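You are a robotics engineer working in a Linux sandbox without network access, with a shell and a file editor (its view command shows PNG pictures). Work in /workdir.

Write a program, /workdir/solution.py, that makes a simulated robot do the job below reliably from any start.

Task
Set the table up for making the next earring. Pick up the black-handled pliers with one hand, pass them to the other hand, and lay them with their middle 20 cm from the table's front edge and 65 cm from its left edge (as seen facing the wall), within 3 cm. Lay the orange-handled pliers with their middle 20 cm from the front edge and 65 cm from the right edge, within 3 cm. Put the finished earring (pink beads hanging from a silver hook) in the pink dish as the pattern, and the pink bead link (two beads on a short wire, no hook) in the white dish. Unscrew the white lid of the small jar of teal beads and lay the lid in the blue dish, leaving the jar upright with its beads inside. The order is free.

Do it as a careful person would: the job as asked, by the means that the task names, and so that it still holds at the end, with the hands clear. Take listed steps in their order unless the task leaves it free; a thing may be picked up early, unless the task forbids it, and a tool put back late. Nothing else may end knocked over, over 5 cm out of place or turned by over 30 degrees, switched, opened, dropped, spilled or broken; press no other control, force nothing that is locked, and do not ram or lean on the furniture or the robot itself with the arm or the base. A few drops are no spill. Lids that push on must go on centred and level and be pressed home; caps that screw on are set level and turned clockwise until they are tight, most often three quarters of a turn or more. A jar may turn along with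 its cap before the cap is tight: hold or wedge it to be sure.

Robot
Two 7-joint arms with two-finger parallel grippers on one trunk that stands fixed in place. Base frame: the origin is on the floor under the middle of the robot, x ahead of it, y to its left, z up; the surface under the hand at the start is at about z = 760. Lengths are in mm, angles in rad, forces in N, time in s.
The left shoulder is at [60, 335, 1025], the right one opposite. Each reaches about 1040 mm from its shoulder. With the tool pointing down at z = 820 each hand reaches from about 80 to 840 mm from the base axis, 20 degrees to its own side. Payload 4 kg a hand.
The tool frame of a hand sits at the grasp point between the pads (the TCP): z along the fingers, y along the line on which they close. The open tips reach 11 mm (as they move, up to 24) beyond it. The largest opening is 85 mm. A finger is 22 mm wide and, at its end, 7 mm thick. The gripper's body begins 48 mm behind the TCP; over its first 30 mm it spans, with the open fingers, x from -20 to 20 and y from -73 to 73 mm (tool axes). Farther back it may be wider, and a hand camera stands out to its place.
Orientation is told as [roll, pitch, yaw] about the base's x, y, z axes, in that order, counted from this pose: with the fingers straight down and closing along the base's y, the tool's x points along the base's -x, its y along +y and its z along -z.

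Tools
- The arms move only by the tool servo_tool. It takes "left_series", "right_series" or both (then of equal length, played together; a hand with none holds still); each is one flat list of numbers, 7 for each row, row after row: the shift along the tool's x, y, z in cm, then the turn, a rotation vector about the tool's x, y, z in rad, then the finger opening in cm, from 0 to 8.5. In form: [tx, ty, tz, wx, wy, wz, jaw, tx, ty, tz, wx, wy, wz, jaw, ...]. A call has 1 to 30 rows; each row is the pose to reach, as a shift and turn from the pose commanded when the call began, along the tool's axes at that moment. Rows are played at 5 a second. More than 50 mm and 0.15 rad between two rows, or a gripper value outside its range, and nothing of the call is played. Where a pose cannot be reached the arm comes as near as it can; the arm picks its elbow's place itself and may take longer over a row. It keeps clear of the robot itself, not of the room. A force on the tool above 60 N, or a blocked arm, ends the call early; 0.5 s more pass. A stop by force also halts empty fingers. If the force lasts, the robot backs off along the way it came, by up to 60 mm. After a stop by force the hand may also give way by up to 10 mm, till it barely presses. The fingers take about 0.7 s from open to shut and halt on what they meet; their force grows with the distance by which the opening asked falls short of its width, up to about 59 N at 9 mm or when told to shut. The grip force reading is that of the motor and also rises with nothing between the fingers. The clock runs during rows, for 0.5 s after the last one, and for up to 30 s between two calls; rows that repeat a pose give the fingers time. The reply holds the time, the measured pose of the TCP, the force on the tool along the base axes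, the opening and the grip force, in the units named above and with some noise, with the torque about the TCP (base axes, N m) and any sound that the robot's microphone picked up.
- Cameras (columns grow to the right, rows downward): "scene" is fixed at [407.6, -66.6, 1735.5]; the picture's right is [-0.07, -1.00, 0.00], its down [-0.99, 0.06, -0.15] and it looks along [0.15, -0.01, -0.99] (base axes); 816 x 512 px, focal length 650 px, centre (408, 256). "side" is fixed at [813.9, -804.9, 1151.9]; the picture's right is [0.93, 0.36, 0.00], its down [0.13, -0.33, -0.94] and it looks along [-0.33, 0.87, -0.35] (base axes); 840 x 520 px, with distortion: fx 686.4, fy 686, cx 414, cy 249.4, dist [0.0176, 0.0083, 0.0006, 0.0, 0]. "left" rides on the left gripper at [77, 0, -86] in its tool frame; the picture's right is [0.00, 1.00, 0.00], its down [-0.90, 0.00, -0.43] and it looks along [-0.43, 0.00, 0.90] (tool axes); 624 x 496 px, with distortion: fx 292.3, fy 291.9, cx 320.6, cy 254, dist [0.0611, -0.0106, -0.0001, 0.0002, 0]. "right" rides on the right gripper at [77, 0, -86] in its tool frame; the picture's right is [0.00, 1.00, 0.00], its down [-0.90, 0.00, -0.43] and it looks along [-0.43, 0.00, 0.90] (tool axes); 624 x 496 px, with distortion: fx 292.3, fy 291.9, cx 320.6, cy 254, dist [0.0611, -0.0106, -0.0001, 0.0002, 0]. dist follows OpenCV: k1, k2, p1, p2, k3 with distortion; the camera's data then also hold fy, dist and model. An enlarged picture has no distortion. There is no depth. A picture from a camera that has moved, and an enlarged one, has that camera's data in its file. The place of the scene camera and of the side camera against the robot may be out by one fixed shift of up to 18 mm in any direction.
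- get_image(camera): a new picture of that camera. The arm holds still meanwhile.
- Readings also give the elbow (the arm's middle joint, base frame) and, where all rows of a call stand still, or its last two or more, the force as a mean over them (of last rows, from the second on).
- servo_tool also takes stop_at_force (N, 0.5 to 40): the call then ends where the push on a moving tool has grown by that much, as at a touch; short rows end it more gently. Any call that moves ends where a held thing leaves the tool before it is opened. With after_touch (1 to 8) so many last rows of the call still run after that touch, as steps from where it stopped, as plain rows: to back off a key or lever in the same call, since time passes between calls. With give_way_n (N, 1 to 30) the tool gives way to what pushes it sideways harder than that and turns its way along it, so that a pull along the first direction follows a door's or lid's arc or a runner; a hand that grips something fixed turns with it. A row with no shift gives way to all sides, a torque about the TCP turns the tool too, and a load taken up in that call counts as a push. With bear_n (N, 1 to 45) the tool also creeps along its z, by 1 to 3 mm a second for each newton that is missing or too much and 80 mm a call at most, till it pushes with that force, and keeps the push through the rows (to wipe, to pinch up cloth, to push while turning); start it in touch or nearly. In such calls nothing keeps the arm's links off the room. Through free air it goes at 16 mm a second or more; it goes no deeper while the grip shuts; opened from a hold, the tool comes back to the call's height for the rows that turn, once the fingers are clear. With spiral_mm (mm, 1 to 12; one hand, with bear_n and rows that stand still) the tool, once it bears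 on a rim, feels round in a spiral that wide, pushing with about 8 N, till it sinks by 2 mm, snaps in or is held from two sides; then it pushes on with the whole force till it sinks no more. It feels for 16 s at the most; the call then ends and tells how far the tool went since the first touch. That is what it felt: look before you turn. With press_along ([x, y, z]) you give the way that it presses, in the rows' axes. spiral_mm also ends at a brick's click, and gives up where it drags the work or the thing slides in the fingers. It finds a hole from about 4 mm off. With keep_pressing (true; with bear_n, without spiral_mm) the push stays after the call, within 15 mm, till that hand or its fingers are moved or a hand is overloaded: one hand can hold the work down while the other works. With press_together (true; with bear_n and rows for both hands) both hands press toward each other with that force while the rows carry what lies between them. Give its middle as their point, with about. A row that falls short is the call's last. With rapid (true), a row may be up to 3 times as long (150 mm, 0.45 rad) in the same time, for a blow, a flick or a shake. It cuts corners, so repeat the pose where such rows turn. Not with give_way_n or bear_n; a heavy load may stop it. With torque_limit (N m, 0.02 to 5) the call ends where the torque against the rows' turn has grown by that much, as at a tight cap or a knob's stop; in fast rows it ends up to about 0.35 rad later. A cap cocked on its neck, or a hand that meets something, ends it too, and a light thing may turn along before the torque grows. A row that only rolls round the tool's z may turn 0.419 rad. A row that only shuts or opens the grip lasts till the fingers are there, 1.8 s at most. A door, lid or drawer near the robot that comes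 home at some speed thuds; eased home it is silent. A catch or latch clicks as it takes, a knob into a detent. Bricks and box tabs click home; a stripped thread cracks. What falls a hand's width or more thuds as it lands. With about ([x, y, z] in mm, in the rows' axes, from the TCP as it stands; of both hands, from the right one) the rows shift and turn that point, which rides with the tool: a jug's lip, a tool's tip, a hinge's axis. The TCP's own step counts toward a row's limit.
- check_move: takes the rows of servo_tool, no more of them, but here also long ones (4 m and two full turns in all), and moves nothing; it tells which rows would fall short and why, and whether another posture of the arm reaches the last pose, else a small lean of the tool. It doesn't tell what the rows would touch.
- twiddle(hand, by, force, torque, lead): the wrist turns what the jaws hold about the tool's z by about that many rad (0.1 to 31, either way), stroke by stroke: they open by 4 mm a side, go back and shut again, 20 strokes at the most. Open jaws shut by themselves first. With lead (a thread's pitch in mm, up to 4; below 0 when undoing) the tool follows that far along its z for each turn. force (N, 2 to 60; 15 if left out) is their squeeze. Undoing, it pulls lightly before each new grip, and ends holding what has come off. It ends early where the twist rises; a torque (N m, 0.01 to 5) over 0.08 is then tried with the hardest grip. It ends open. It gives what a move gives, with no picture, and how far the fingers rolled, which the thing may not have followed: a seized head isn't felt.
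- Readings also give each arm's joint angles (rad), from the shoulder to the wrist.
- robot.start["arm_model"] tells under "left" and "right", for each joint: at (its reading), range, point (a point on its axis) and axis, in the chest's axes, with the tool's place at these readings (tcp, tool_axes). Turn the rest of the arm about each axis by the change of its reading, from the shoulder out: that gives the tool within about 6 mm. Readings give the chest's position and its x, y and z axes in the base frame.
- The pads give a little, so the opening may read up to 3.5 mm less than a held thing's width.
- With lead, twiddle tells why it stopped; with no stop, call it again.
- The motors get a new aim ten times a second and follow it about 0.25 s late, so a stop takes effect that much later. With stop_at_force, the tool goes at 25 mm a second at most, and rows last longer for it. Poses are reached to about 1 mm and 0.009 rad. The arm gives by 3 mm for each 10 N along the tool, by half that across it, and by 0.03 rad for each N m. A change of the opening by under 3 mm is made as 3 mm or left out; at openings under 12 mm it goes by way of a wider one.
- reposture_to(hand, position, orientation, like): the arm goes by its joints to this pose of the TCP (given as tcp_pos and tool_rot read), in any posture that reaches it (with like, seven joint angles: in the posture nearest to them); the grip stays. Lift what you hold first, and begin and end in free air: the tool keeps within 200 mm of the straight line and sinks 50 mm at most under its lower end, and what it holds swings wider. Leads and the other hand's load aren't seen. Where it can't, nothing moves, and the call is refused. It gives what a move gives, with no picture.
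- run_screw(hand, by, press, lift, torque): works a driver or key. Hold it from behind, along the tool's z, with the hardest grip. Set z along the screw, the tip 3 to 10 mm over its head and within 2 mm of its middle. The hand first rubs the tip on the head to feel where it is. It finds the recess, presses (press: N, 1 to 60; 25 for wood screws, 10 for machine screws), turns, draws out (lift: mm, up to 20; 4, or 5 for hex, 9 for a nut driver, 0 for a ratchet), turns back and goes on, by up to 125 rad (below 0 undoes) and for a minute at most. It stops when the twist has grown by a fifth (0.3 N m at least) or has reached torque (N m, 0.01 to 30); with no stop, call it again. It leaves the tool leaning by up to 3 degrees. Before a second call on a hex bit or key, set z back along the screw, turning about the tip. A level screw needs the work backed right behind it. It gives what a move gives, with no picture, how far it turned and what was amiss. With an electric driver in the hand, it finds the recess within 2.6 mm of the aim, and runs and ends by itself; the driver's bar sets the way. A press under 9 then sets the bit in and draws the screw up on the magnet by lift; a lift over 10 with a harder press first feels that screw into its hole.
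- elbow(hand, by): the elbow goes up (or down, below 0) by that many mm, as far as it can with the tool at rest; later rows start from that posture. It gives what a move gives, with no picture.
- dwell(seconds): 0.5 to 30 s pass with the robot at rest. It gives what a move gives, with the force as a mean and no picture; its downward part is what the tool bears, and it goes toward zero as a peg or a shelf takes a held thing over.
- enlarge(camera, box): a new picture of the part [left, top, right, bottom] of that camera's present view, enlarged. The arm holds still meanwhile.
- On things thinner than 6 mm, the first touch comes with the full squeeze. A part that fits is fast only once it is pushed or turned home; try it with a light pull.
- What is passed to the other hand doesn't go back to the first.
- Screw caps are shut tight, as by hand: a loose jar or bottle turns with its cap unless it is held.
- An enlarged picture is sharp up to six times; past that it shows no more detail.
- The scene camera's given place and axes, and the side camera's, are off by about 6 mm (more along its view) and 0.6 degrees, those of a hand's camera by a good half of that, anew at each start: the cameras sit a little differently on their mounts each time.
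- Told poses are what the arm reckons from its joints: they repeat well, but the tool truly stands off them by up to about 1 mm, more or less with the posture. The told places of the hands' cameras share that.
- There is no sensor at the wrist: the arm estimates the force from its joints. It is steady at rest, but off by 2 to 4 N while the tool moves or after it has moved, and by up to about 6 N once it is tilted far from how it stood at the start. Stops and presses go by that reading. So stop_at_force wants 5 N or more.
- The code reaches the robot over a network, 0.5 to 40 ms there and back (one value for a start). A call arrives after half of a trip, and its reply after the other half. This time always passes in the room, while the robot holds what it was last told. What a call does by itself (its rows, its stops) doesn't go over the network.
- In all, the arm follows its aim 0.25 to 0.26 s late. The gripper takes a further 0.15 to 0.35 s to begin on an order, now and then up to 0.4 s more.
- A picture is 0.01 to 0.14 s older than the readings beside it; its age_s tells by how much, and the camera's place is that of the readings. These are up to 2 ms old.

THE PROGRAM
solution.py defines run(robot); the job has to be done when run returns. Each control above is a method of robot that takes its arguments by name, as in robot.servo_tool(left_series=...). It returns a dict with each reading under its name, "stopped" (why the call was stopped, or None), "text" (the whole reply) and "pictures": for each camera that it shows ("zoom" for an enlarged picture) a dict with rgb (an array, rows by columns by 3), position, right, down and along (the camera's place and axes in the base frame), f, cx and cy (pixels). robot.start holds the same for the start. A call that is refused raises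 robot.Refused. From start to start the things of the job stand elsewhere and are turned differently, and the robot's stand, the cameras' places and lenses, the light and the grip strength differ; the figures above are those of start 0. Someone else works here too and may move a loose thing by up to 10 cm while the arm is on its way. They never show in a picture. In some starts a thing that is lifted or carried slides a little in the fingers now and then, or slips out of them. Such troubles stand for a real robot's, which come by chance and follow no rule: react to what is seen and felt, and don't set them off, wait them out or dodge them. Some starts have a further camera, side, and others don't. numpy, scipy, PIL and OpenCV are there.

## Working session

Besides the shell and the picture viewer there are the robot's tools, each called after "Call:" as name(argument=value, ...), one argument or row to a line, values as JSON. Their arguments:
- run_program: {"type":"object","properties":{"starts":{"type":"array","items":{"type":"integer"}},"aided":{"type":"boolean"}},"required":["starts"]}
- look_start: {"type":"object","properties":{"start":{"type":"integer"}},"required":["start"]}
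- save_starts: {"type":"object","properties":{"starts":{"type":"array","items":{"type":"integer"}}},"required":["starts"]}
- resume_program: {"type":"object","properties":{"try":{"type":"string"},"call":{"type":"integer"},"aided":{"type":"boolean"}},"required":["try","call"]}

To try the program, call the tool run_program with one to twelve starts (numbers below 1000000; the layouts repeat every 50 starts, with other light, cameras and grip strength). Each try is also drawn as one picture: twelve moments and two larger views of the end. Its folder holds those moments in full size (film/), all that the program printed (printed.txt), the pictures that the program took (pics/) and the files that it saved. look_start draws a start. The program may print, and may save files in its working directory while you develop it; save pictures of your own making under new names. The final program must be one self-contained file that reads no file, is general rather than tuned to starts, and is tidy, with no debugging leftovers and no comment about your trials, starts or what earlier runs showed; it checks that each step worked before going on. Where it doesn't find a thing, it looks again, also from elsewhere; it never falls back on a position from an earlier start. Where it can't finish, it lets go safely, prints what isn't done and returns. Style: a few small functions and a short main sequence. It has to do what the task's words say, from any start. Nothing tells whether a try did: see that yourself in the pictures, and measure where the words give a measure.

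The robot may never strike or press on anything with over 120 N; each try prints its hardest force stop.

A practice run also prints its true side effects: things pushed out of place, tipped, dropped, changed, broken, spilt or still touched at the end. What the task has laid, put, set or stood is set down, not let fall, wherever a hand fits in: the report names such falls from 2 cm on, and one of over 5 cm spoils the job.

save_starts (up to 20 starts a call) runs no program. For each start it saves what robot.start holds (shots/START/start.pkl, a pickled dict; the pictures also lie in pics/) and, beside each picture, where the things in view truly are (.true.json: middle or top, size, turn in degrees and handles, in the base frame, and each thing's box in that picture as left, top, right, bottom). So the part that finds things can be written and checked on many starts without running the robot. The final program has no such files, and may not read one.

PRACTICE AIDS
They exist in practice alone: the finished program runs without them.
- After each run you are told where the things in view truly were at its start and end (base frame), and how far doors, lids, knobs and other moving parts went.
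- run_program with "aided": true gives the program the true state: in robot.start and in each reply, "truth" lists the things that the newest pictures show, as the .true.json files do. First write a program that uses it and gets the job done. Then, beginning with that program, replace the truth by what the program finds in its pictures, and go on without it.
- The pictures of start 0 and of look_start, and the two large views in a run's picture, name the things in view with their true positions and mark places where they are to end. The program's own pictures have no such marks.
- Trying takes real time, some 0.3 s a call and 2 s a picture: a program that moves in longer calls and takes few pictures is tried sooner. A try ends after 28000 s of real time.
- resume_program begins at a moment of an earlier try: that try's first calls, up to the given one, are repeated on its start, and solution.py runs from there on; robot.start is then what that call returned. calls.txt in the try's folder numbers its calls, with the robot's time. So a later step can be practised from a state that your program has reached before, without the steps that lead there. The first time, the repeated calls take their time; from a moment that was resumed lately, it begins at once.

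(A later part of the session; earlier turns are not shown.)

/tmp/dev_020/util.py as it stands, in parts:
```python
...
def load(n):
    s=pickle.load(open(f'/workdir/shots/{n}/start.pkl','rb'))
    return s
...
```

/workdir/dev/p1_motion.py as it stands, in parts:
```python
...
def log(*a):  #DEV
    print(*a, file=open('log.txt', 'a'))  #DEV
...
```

View /workdir/runs/037_start809/film.png

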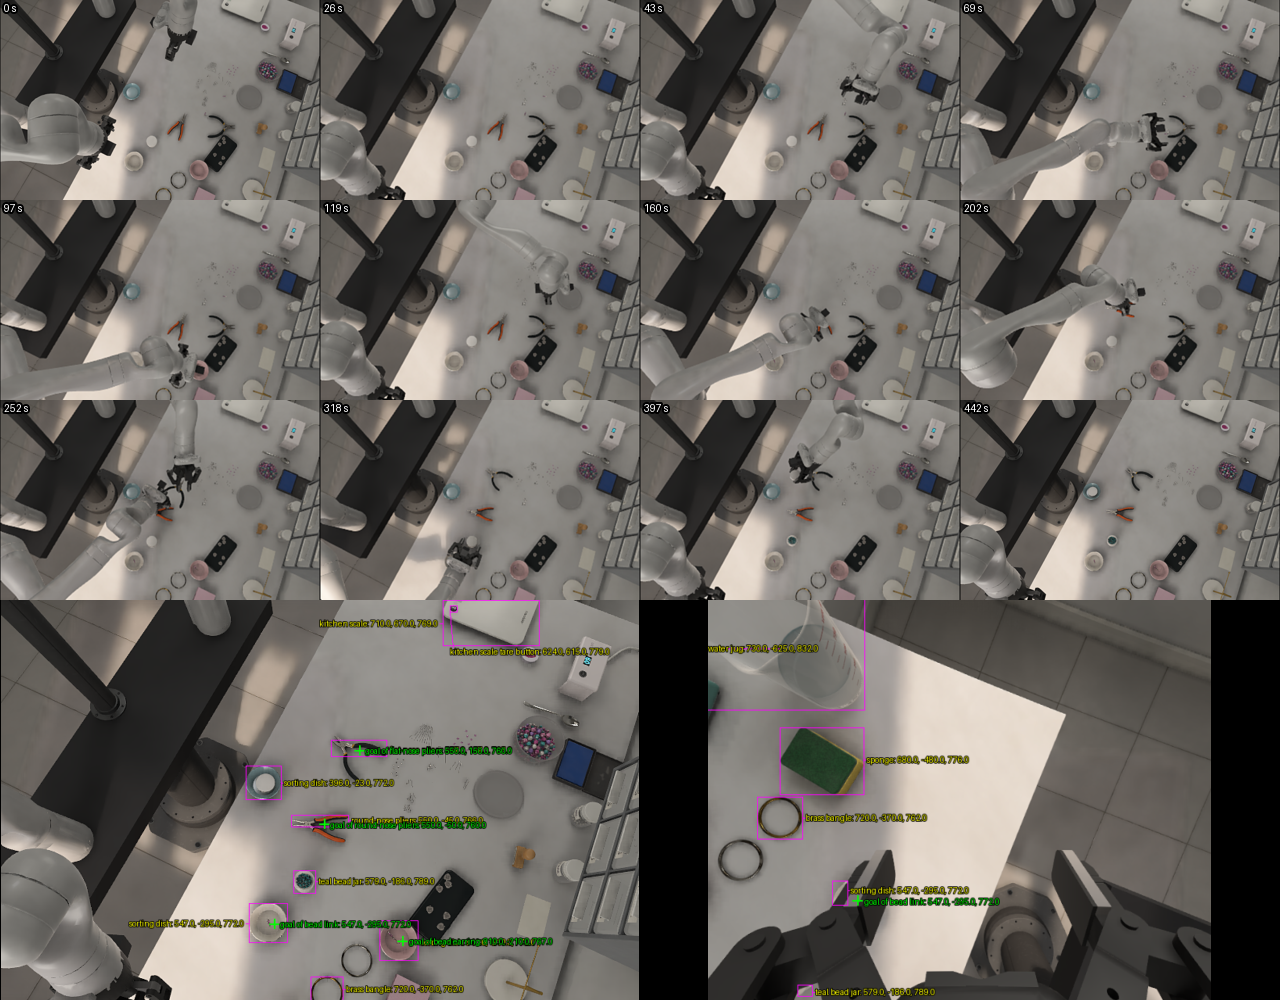

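```bash
cd /workdir/dev; cut -c1-200 <(sed -n 144,185p ../runs/037_start809/log.txt | sed -E 's/\[ +/[/g; s/ +\]/]/g; s/ +/ /g; s/\. / /g'); echo; cut -c1-200 <(sed -n 116,150p ../runs/037_start3037/log.txt | sed -E 's/\[ +/[/g; s/ +\]/]/g; s/ +/ /g; s/\. / /g')
```

```text
===== lay the orange pliers
 152.0 right [481.9 -89.7 871.3] [0.1 0.1 1.3] [30 21 0.] F [-1.9 0.8 0.1] T [-0.2 -0.26 -0.08] jaw 85.0 0.0 [1.18 0.69 -1.04] 
pic 40
glance right [552 -49.] []
 153.8 right [579.2 -91.1 869.4] [1 -0.5 -0.6] [25 20 0.] F [-1.4 0.4 0.1] T [-0.08 -0.21 0.04] jaw 85.0 0.1 [1.12 0.83 -0.86] 
pic 41
glance right [652 -56.] []
spot orange pliers [([662.0, -43.9], 86, 0.88)]
plan 0.56 right [-66.8 27.1 -0.] [-0.24 0.3 10 26.] [662 -43.9] 86
 157.0 right [606.8 -179.9 870.6] [-0.6 0.3 0.6] [72 17 0.] F [-1 1.3 -0.6] T [-0.13 -0.12 0.] jaw 85.0 0.0 [0.98 1.13 0.39] 
pic 42
glance right [662 -44.] []
spot orange pliers [([662.2, -43.6], 86, 0.88)]
plan 0.50 right [-57.8 25.1 -0.] [-0.36 0.3 10 26.] [662.2 -43.6] 86
 159.5 right [634.2 -96.3 871.2] [-0.2 0.2 -0.3] [65 17 -0.] F [-2.5 1.8 0.1] T [-0.29 -0.36 -0.16] jaw 26.1 0.2 [1.01 1.11 0.18] 
 160.4 right [634 -96.6 826.] [-0.4 -0.1 0.] [65 17 -0.] F [-1 1 0.5] T [-0.17 -0.1 -0.02] jaw 26.1 0.1 [1.05 1.02 0.16] 
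 164.3 right [635.1 -97.5 785.9] [0.7 -1 5.6] [65 17 -0.] F [-2.5 0.5 0.8] T [-0.24 -0.27 0.04] jaw 26.1 0.1 [1.11 0.96 0.14] stopped in row 17 (right hand): the force on the tool changed by as much a
 165.2 right [634.6 -96.8 786.1] [-0.5 0.7 -0.6] [65 17 -0.] F [-2.2 0.3 -0.1] T [-0.11 -0.33 0.03] jaw 26.1 0.0 [1.11 0.96 0.13] 
 166.8 right [634.4 -96.5 786.9] [-0.2 0.3 0.8] [65 17 -0.] F [-2.1 0.3 -0.4] T [-0.13 -0.23 -0.02] jaw 1.6 0.1 [1.11 0.96 0.13] 
 168.5 right [634.4 -96.4 786.9] [0 0.1 0.] [65 17 -0.] F [-2.1 0.3 -0.4] T [-0.12 -0.22 0.] jaw 25.7 0.1 [1.11 0.96 0.13] 
TROUBLE the fingers closed on nothing
 169.9 right [634.4 -96.2 870.3] [0 0.2 0.3] [65 17 -0.] F [-0.6 1.3 0.2] T [-0.2 -0.17 0.] jaw 25.7 0.1 [1 1.1 0.19] 
 174.4 right [430.1 -469.4 1040.4] [0.1 0.6 0.4] [-69 25 -0.] F [-2.5 1.5 1.3] T [-0.14 -0.28 0.29] jaw 85.0 0.0 [0.61 1.1 -1.49] 
 179.2 right [483.2 -91.2 868.6] [1.4 -1.4 -1.4] [30 20 -0.] F [-1.4 1.3 0.3] T [-0.14 -0.24 0.03] jaw 85.0 0.1 [1.2 0.73 -1.04] 
pic 43
glance right [552 -49.] []
 180.9 right [588.9 -79.8 870.2] [-0.1 -0.8 0.2] [26 20 -0.] F [-2.1 1.4 -0.3] T [-0.32 -0.35 -0.04] jaw 85.0 0.0 [1.13 0.85 -0.85] 
pic 44
glance right [662 -44.] []
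spot orange pliers [([658.5, -8.1], 177, 0.9)]
plan 0.67 right [-53.7 -23.9 -0.] [3.38 0.3 10 26.] [658.5 -8.1] 177
 183.1 right [639.6 -0 870.2] [0.1 0.8 0.2] [11 17 0.] F [-2 1 1.4] T [-0.1 -0.31 0.06] jaw 85.0 0.1 [1.05 1.09 -0.99] 
pic 45
glance right [658 -8.] []
spot orange pliers [([657.9, -8.2], 177, 0.89)]
plan 0.54 right [-45.2 -20.3 -0.] [3.5 0.3 10 26.] [657.9 -8.2] 177
 186.2 right [707.9 9.8 871.8] [0.5 -0.8 0.3] [18 17 -0.] F [-1.6 1 0.6] T [-0.05 -0.24 -0.02] jaw 26.1 0.0 [1.02 1.17 -0.65] 
 187.1 right [707.1 11.1 825.1] [-0.3 0.5 -0.9] [18 17 -0.] F [-1.3 1.5 1.1] T [-0.15 -0.21 -0.03] jaw 26.1 0.1 [1.07 1.1 -0.7] 
 191.3 right [707.4 11.1 785.7] [0 0.5 5.4] [18 17 0.] F [-1.5 0.7 1.7] T [-0.18 -0.25 0.18] jaw 26.1 0.1 [1.09 1.03 -0.73] stopped in row 17 (right hand): the force on the tool changed by as much as 
 192.2 right [707.4 11.2 785.7] [0 0.1 -0.8] [18 17 0.] F [-1.4 1 1.2] T [-0.19 -0.26 0.18] jaw 26.1 0.0 [1.09 1.03 -0.73] 
 193.9 right [707.9 10.2 786.8] [0.5 -1 1.1] [18 17 0.] F [-1.5 0.7 0.7] T [-0.11 -0.3 0.12] jaw 11.3 43.3 [1.09 1.03 -0.73] 
 195.3 right [707.6 11.1 871.2] [-0.3 0.9 -0.6] [18 17 0.] F [-2.7 1.6 -0.5] T [-0.18 -0.37 -0.01] jaw 11.3 43.1 [1 1.16 -0.64] 

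===== lay the orange pliers
 106.0 left [479.6 89.2 869.2] [-0.7 -0.3 -0.8] [-30 20 -0.] F [0.6 0.6 0.1] T [0.02 0.09 0.02] jaw 84.8 0.1 [0.46 0.37 -0.42] 
pic 34
glance left [550 48.] []
 108.3 left [677.6 94.9 870.9] [-0 1.3 0.9] [-21 20 0.] F [1.2 0.9 -0.1] T [-0.11 0.2 -0.01] jaw 84.8 0.1 [0.43 0.69 -0.29] 
pic 35
glance left [753 64.] []
spot orange pliers [([740.4, 57.2], 86, 0.9)]
plan 0.84 left [-48.7 -21.7 -0.] [3.5 0.55 10 26.] [740.4 57.2] 86
 111.6 left [726.6 110.4 870.] [-0.6 -0.8 0.] [-73 32 0.] F [1.3 0.2 -0.1] T [0.01 0.17 -0.12] jaw 84.8 0.0 [0.43 0.93 0.9] 
pic 36
glance left [740 57.] []
spot orange pliers [([739.4, 56.4], 86, 0.9)]
plan 0.78 left [-45.2 -20.3 -0.] [3.5 0.3 10 26.] [739.4 56.4] 86
 114.4 left [758.2 6.6 871.9] [0.7 -0.1 0.4] [-73 17 0.] F [0.5 2 -0.1] T [-0.19 0.11 0.03] jaw 25.6 0.1 [0.51 1.42 0.82] 
 115.4 left [757.1 6.6 826.3] [-0.4 -0.1 0.3] [-73 17 0.] F [-0.8 1 -0.6] T [-0.24 0 -0.08] jaw 25.6 0.1 [0.5 1.29 0.81] 
 119.5 left [757.7 7.1 786.1] [0.2 0.4 5.8] [-73 17 0.] F [-0.8 -0.5 0.2] T [0.12 -0.04 0.07] jaw 26.0 0.5 [0.56 1.23 0.79] stopped in row 17 (left hand): the force on the tool changed by as much as w
 120.4 left [757.9 7 786.1] [0.2 -0.1 -0.8] [-73 17 0.] F [-0.8 -0.6 -0.4] T [0.11 -0.09 0.09] jaw 25.6 0.2 [0.56 1.22 0.79] 
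 122.2 left [757.5 6.8 786.4] [-0.4 -0.2 0.3] [-73 17 0.] F [0 -0.6 -0.6] T [0.1 0 0.02] jaw 1.6 0.0 [0.56 1.22 0.79] 
 123.9 left [757.5 6.9 786.3] [0 0.1 -0.1] [-73 17 0.] F [-0.1 -0.8 -0.5] T [0.11 0.01 0.03] jaw 25.6 0.0 [0.56 1.22 0.79] 
TROUBLE the fingers closed on nothing
 125.2 left [757.5 6.9 869.9] [0 0 -0.1] [-73 17 0.] F [-0.7 0.1 0.4] T [0 -0.1 0.11] jaw 25.6 0.1 [0.53 1.41 0.82] 
 130.4 left [431.6 570.9 1040.1] [1.6 0.9 0.1] [69 25 -0.] F [0.2 0.5 0.2] T [0.01 -0.04 0.08] jaw 84.8 0.1 [0.42 0.92 -1.06] 
 133.9 left [480.2 89.6 868.5] [-0.1 0.1 -1.5] [-30 20 -0.] F [0.4 1.6 0.2] T [-0.1 0.13 -0.17] jaw 84.8 0.1 [0.73 0.44 -0.66] 
pic 37
glance left [550 48.] []
 136.1 left [664.2 87.4 870.3] [-0 0.2 0.3] [-22 20 -0.] F [0.1 0.8 0.5] T [-0.12 0.06 -0.05] jaw 84.8 0.1 [0.64 0.72 -0.45] 
pic 38
glance left [739 56.] []
spot orange pliers [([650.4, 69.3], 139, 0.9)]
 138.3 left [576.2 103.1 870.9] [-0.1 0.5 0.9] [-24 20 0.] F [1.8 -0.2 -0.6] T [0.19 0.27 0.09] jaw 84.8 0.1 [0.68 0.56 -0.56] 
pic 39
glance left [650 69.] []
spot orange pliers [([651.6, 68.8], 139, 0.91)]
plan 0.77 left [-48.7 -21.7 -0.] [3.5 0.55 10 26.] [651.6 68.8] 139
```

```bash
cd /workdir/dev; cut -c1-220 <(sed -n 190,290p ../runs/037_start3012/log.txt | sed -E 's/\[ +/[/g; s/ +\]/]/g; s/ +/ /g; s/\. / /g; s/ T \[[^]]*\]//')
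```

```text
plan 0.27 left [-39.9 -33.9 -3.] [3.74 0.65 10 19.] [472.6 131.] -165
 221.6 right [431 -468.9 1040.4] [1 1.1 0.4] [-69 25 0.] F [0.8 1.2 -2.1] jaw 85.1 0.1 [2.19 -1.55 -2.95] 
 224.9 right [424.3 -642.3 1351.3] [-0 0.8 1.5] [42 83 -121.] F [0.3 2.3 -3.1] jaw 85.1 0.1 [1.78 -0.73 -2.63] 
unwound 234.8 [0.63 1.32 2.54 1.93 1.78 -0.73 -2.63] [0.66 1.3 2.51 1.93 -1.33 0.67 0.49] None
 238.1 right [411.9 -462.8 1050.1] [-1.9 0.9 0.1] [-69 25 -0.] F [-0.4 -0.5 -0.9] jaw 85.1 0.1 [-0.89 1.53 0.19] 
check left left hand would fall short: row 13, 14, 15, 16 (row 13: the arm would meet the other arm; short by 10.0 mm and 0.122 rad; another posture of the arm reaches the last pose)
check left left hand would fall short: row 14, 15, 16, 17, 18, 19 (row 14: joint 6, 7 at its end (1 is at the shoulder); short by 6.0 mm and 0.262 rad; another posture of the arm reaches the last pose)
detour 1
 239.2 left [562.6 43.1 960.4] [-0.3 0.9 0.4] [-60 37 -0.] F [-1.6 -0.4 0.1] jaw 10.8 47.2 [-0.92 0.59 1.47] 
check left left hand would fall short: row 8, 9, 10, 11, 12, 13, 14, 15, 16, 17 (row 8: the arm would meet the other arm; short by 5.0 mm and 0.07 rad; another posture of the arm reaches the last pose)
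check left left hand would fall short: row 12, 13, 14, 15, 16 (row 12: the arm would meet the other arm; short by 10.0 mm and 0.105 rad; another posture of the arm reaches the last pose)
check left left hand would fall short: row 13, 14, 15, 16, 17, 18, 19 (row 13: joint 6, 7 at its end (1 is at the shoulder); short by 3.0 mm and 0.14 rad; another posture of the arm reaches the last pose)
detour 2
 240.0 left [562.5 42.9 960.5] [-0.1 -0.2 0.1] [-60 37 -0.] F [-1.5 -0.4 -0.1] jaw 10.8 46.4 [-0.92 0.59 1.47] 
 243.4 left [519.6 269.4 989.2] [-0.4 -0.6 -0.8] [-0 12 -0.] F [-1.1 -0.6 -0.7] jaw 10.8 47.2 [-0.22 0.94 0.08] 
check left left hand would fall short: row 8, 9, 10, 11, 12, 13, 14, 15, 16, 17, 18 (row 8: the arm would meet the other arm; short by 7.0 mm and 0.052 rad; another posture of the arm reaches the last pose)
check left left hand would fall short: row 6, 7, 8, 9 (row 6: the arm would meet the other arm; short by 10.0 mm and 0.035 rad; another posture of the arm reaches the last pose)
check left left hand would fall short: row 13, 14, 15, 16 (row 13: joint 6, 7 at its end (1 is at the shoulder); short by 17.0 mm and 0.576 rad; another posture of the arm reaches the last pose)
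TROUBLE a pose is out of reach
 244.4 right [429.7 -469.8 1039.7] [-0.3 0.2 -0.3] [-69 25 -0.] F [0.2 1.9 -0.6] jaw 85.1 0.1 [-0.93 1.51 0.17] 
plan 0.11 left [-39.9 -33.9 -3.] [3.74 0.65 10 19.] [549.7 88.7] 90
 249.3 left [514 153.2 872.9] [0.3 0.8 -0.1] [-56 37 -0.] F [-0.5 -1.1 -0.8] jaw 10.8 46.4 [-0.81 0.12 1.68] 
pic 45
glance left [550 89.] []
plan 0.03 left [-39.9 -33.9 -3.] [3.74 0.65 10 19.] [549.7 88.7] 90
 253.2 left [580 53.2 870.6] [-0.4 -0.6 -0.4] [-56 37 0.] F [0.2 -1.4 0.9] jaw 10.8 46.5 [-0.78 0.19 1.45] 
 254.1 left [581 54.6 826.5] [0.6 0.8 0.5] [-56 37 0.] F [-0.7 -2.7 0.6] jaw 10.8 46.7 [-0.77 0.04 1.52] 
 258.0 left [579.8 53.2 785.8] [-0.6 -0.6 5.5] [-56 37 0.] F [-2.1 -1.7 1.5] jaw 10.8 47.1 [-0.71 -0.08 1.54] stopped in row 17 (left hand): the force on the tool changed by as much as was asked; the commanded pose now l
 258.9 left [579.8 53.2 786.5] [0 0 0.1] [-56 37 0.] F [-2 -2 0.6] jaw 10.8 47.4 [-0.71 -0.08 1.54] 
 260.5 left [579.9 53.2 786.5] [0.1 0 0.] [-56 37 0.] F [-2 -2.1 1.2] jaw 19.6 0.2 [-0.71 -0.08 1.54] 
 261.8 left [579.7 53 871.5] [-0.2 -0.2 0.] [-56 37 0.] F [-1.4 -2.3 0.7] jaw 19.6 0.1 [-0.74 0.18 1.41] 
 266.2 left [431 569.9 1041.2] [1 -0.1 1.2] [69 25 0.] F [0.8 -0.1 -0.6] jaw 85.1 0.1 [-0.3 0.9 -0.34] 
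 269.5 left [477.2 125.5 868.6] [0 0.3 -1.4] [-27 20 0.] F [-0.9 -0.6 1.] jaw 85.1 0.0 [-0.69 0.38 0.68] 
pic 46
glance left [550 89.] []
spot black pliers [([549.6, 88.0], 90, 0.96)]
pliers off by 117.579865455528
 272.0 left [420.2 133 870.8] [-0.5 -0.1 0.8] [12 20 -0.] F [-0.9 -1.5 0.1] jaw 85.1 0.1 [-0.61 0.48 -0.21] 
pic 47
glance left [500 149.] [('blue dish', [387.9, 133.1], 0.62)]
 274.3 left [477.6 124.8 870.] [0.6 0.2 0.] [-27 20 0.] F [-1.2 -1.3 0.3] jaw 85.1 0.0 [-0.68 0.37 0.67] 
pic 48
glance left [550 88.] []
spot black pliers [([549.4, 88.0], 90, 0.96)]
plan 0.53 left [-46.5 -38.4 -0.] [3.51 0.3 10 26.] [549.4 88.] 90
 276.8 left [560.6 111.8 869.7] [0.1 0.3 -0.3] [-68 17 -0.] F [-0.2 -0.4 1.] jaw 85.1 0.1 [-0.57 0.78 1.34] 
pic 49
glance left [549 88.] []
spot black pliers [([550.2, 87.4], 90, 0.97)]
plan 0.76 left [-54.6 -41.8 -0.] [3.38 0.3 10 26.] [550.2 87.4] 90
 279.4 left [592.3 29.2 871.1] [-0.5 -0.3 -0.4] [-76 17 -0.] F [-1.2 -1.3 0.] jaw 26.4 0.1 [-0.51 0.91 1.26] 
 280.3 left [593.5 29.6 826.4] [0.7 0.1 0.4] [-76 17 -0.] F [-1.1 -0.6 -0.3] jaw 26.4 0.1 [-0.53 0.81 1.31] 
 284.0 left [593.1 29.5 785.7] [0.3 -0 5.4] [-76 17 -0.] F [-1 -0.8 1.6] jaw 26.4 0.0 [-0.57 0.74 1.36] stopped in row 16 (left hand): the force on the tool changed by as much as was asked; the commanded pose now lies on
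 285.0 left [593.1 29.4 786.8] [0 -0.1 0.3] [-76 17 -0.] F [-0.6 -1.2 0.4] jaw 26.4 0.0 [-0.57 0.74 1.36] 
 286.7 left [593.1 29.4 786.8] [0 0 0.] [-76 17 -0.] F [-0.7 -1.2 0.3] jaw 2.9 0.0 [-0.57 0.74 1.36] 
 288.6 left [593.1 29.4 786.8] [0 0 0.] [-76 17 -0.] F [-0.6 -1.1 0.3] jaw 25.5 0.1 [-0.57 0.74 1.36] 
TROUBLE the fingers closed on nothing
 289.9 left [592.2 29.3 869.6] [-0.9 -0.1 -0.4] [-76 17 0.] F [0.1 -1.8 0.4] jaw 25.5 0.0 [-0.5 0.9 1.26] 
 294.7 left [428.9 570.2 1040.] [-1.1 0.2 0.] [69 25 -0.] F [0.1 0.1 -0.8] jaw 85.1 0.0 [-0.06 0.85 -0.58] 
 298.2 left [475.3 122.9 870.2] [-2.4 -1.1 0.2] [-27 20 -0.] F [-0.2 -1.5 -0.1] jaw 85.1 0.1 [-0.51 0.34 0.5] 
pic 50
glance left [550 87.] []
spot black pliers [([536.7, 124.0], 145, 0.96)]
pliers off by 80.0537070282148
 300.8 left [421.1 133.2 870.9] [0.4 0.1 0.9] [11 20 -0.] F [-0.3 -0.7 -0.1] jaw 85.1 0.0 [-0.44 0.43 -0.38] 
pic 51
glance left [500 149.] [('blue dish', [387.3, 133.3], 0.62)]
 302.8 left [462.8 157.3 870.1] [0.4 0.4 0.1] [-24 20 0.] F [-1.2 -1.1 1.1] jaw 85.1 0.0 [-0.47 0.3 0.48] 
pic 52
glance left [537 124.] []
spot black pliers [([536.8, 125.0], 145, 0.96)]
plan 0.49 left [-54.6 41.8 -0.] [2.9 0.3 10 26.] [536.8 125.] 145
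 305.0 left [507.6 116.4 869.4] [-0.4 0.4 -0.6] [-49 17 -0.] F [-1.7 0.6 0.4] jaw 85.1 0.0 [-0.45 0.53 0.88] 
pic 53
glance left [537 125.] []
spot black pliers [([536.9, 123.2], 146, 0.95)]
plan 0.46 left [-54.6 41.8 -0.] [2.9 0.3 10 26.] [536.9 123.2] 146
 306.9 left [560.7 54.5 871.7] [0 -1 0.2] [-48 17 -0.] F [-1.6 -0.9 2.4] jaw 26.0 0.1 [-0.41 0.65 0.72] 
 308.0 left [561 56.6 825.4] [0.3 1.1 -0.6] [-48 17 -0.] F [-0.6 -2 0.8] jaw 26.0 0.0 [-0.44 0.53 0.77] 
 311.9 left [560.8 54.8 785.9] [0.1 -0.7 5.6] [-48 17 -0.] F [-1.6 -0.7 1.4] jaw 26.0 0.1 [-0.5 0.44 0.83] stopped in row 17 (left hand): the force on the tool changed by as much as was asked; the commanded pose now lies
 312.8 left [560.9 54.7 785.9] [0.1 -0.1 -0.8] [-48 17 -0.] F [-1.5 -0.8 1.1] jaw 26.0 0.1 [-0.5 0.44 0.83] 
 314.8 left [560.8 54.6 786.4] [-0.1 -0.1 0.5] [-48 17 -0.] F [-1.2 -1 0.7] jaw 9.9 60.0 [-0.5 0.44 0.83] 
 316.1 left [560.1 54.9 871.6] [-0.7 0.3 0.2] [-48 17 -0.] F [-1.4 -1.7 0.4] jaw 9.9 60.5 [-0.41 0.64 0.72] 
plan 0.15 left [-54.6 41.8 -0.] [2.9 0.3 10 19.] [472.6 131.] -165
 319.1 left [461.8 103.1 870.5] [0.7 -0 0.5] [1 17 0.] F [-0.8 -1.4 -1.] jaw 9.9 59.5 [-0.4 0.5 -0.23] 
pic 54
glance left [473 131.] []
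plan 0.10 left [-54.6 41.8 -0.] [2.9 0.3 10 19.] [472.6 131.] -165
 321.5 left [539.5 105 870.] [-0.1 0.1 -1.5] [1 17 -0.] F [-1.1 -0.3 -0.6] jaw 9.9 59.8 [-0.43 0.6 -0.14] 
 322.4 left [538.7 105.2 827.1] [-0.9 0.3 0.6] [1 17 -0.] F [-1.1 -0.2 1.1] jaw 9.9 60.1 [-0.49 0.49 -0.1] 
 326.2 left [539.4 104.7 786.1] [-0.2 -0.2 5.3] [1 17 -0.] F [-1.3 -0.6 1.9] jaw 9.9 59.3 [-0.53 0.39 -0.07] stopped in row 16 (left hand): the force on the tool changed by as much as was asked; the commanded pose now li
 327.2 left [539.5 105 787.2] [0.1 0.3 0.5] [1 17 -0.] F [-1.4 -0.7 0.9] jaw 9.9 60.0 [-0.53 0.39 -0.07] 
 328.7 left [539.8 105.1 787.3] [0.3 0.1 0.1] [1 17 -0.] F [-1 -0.8 1.6] jaw 18.7 0.1 [-0.53 0.39 -0.07] 
 330.0 left [539.8 105 872.1] [0 -0.1 -0.2] [1 17 -0.] F [0 -0.4 0.1] jaw 18.7 0.0 [-0.41 0.6 -0.15] 
 331.6 left [392.5 119.5 869.9] [0.3 -0.1 -0.1] [8 20 -0.] F [-1.2 -1.2 1.2] jaw 85.1 0.1 [-0.33 0.4 -0.5] 
pic 55
glance left [473 131.] [('blue dish', [387.4, 132.8], 0.63)]
spot black pliers [([472.2, 134.1], -168, 0.97)]
pliers off by 12.378327669119265
===== unscrew the lid and lay it in the blue dish
 334.1 left [322.1 83.1 870.5] [-0.5 -0.7 0.5] [37 20 0.] F [-1 -1 0.2] jaw 85.1 0.1 [-0.3 0.71 -1.22] 
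```

```bash
cd /workdir/dev && cat > t37.py <<'E'
import sys,glob,re,pickle,cv2,numpy as np
rows=[]
for d in sorted(glob.glob('/workdir/runs/'+sys.argv[1])):
    last=None;got={}
    sec=''
    for l in open(d+'/log.txt'):
        if l.startswith('====='): sec=l
        m=re.match(r'pic (\d+)',l)
        if m: last=int(m.group(1))
        if l.startswith('in dish'): got['e' if 'earring in' in sec else 'l']=last
        if l.startswith('lid in dish'): got['b']=last
    ims=[]
    for k in 'elb':
        if k in got:
            p=pickle.load(open(d+'/p%03d.pkl'%got[k],'rb'))
            im=cv2.imdecode(p['rgb'],1)[...,::-1]
            if k=='b': im=im[60:340,145:497]
            im=cv2.resize(im,(200,160))
        else: im=np.zeros((160,200,3),np.uint8)
        ims.append(im)
    r=np.ascontiguousarray(np.hstack(ims)); cv2.putText(r,d.split('start')[1],(2,14),0,0.5,(0,0,255),2)
    rows.append(r)
if len(rows)%2: rows.append(rows[0]*0)
cv2.imwrite('/workdir/view/a.png',np.vstack([np.hstack(rows[i:i+2]) for i in range(0,len(rows),2)]))
E
python t37.py "037*"
```

```text
(no output)
```

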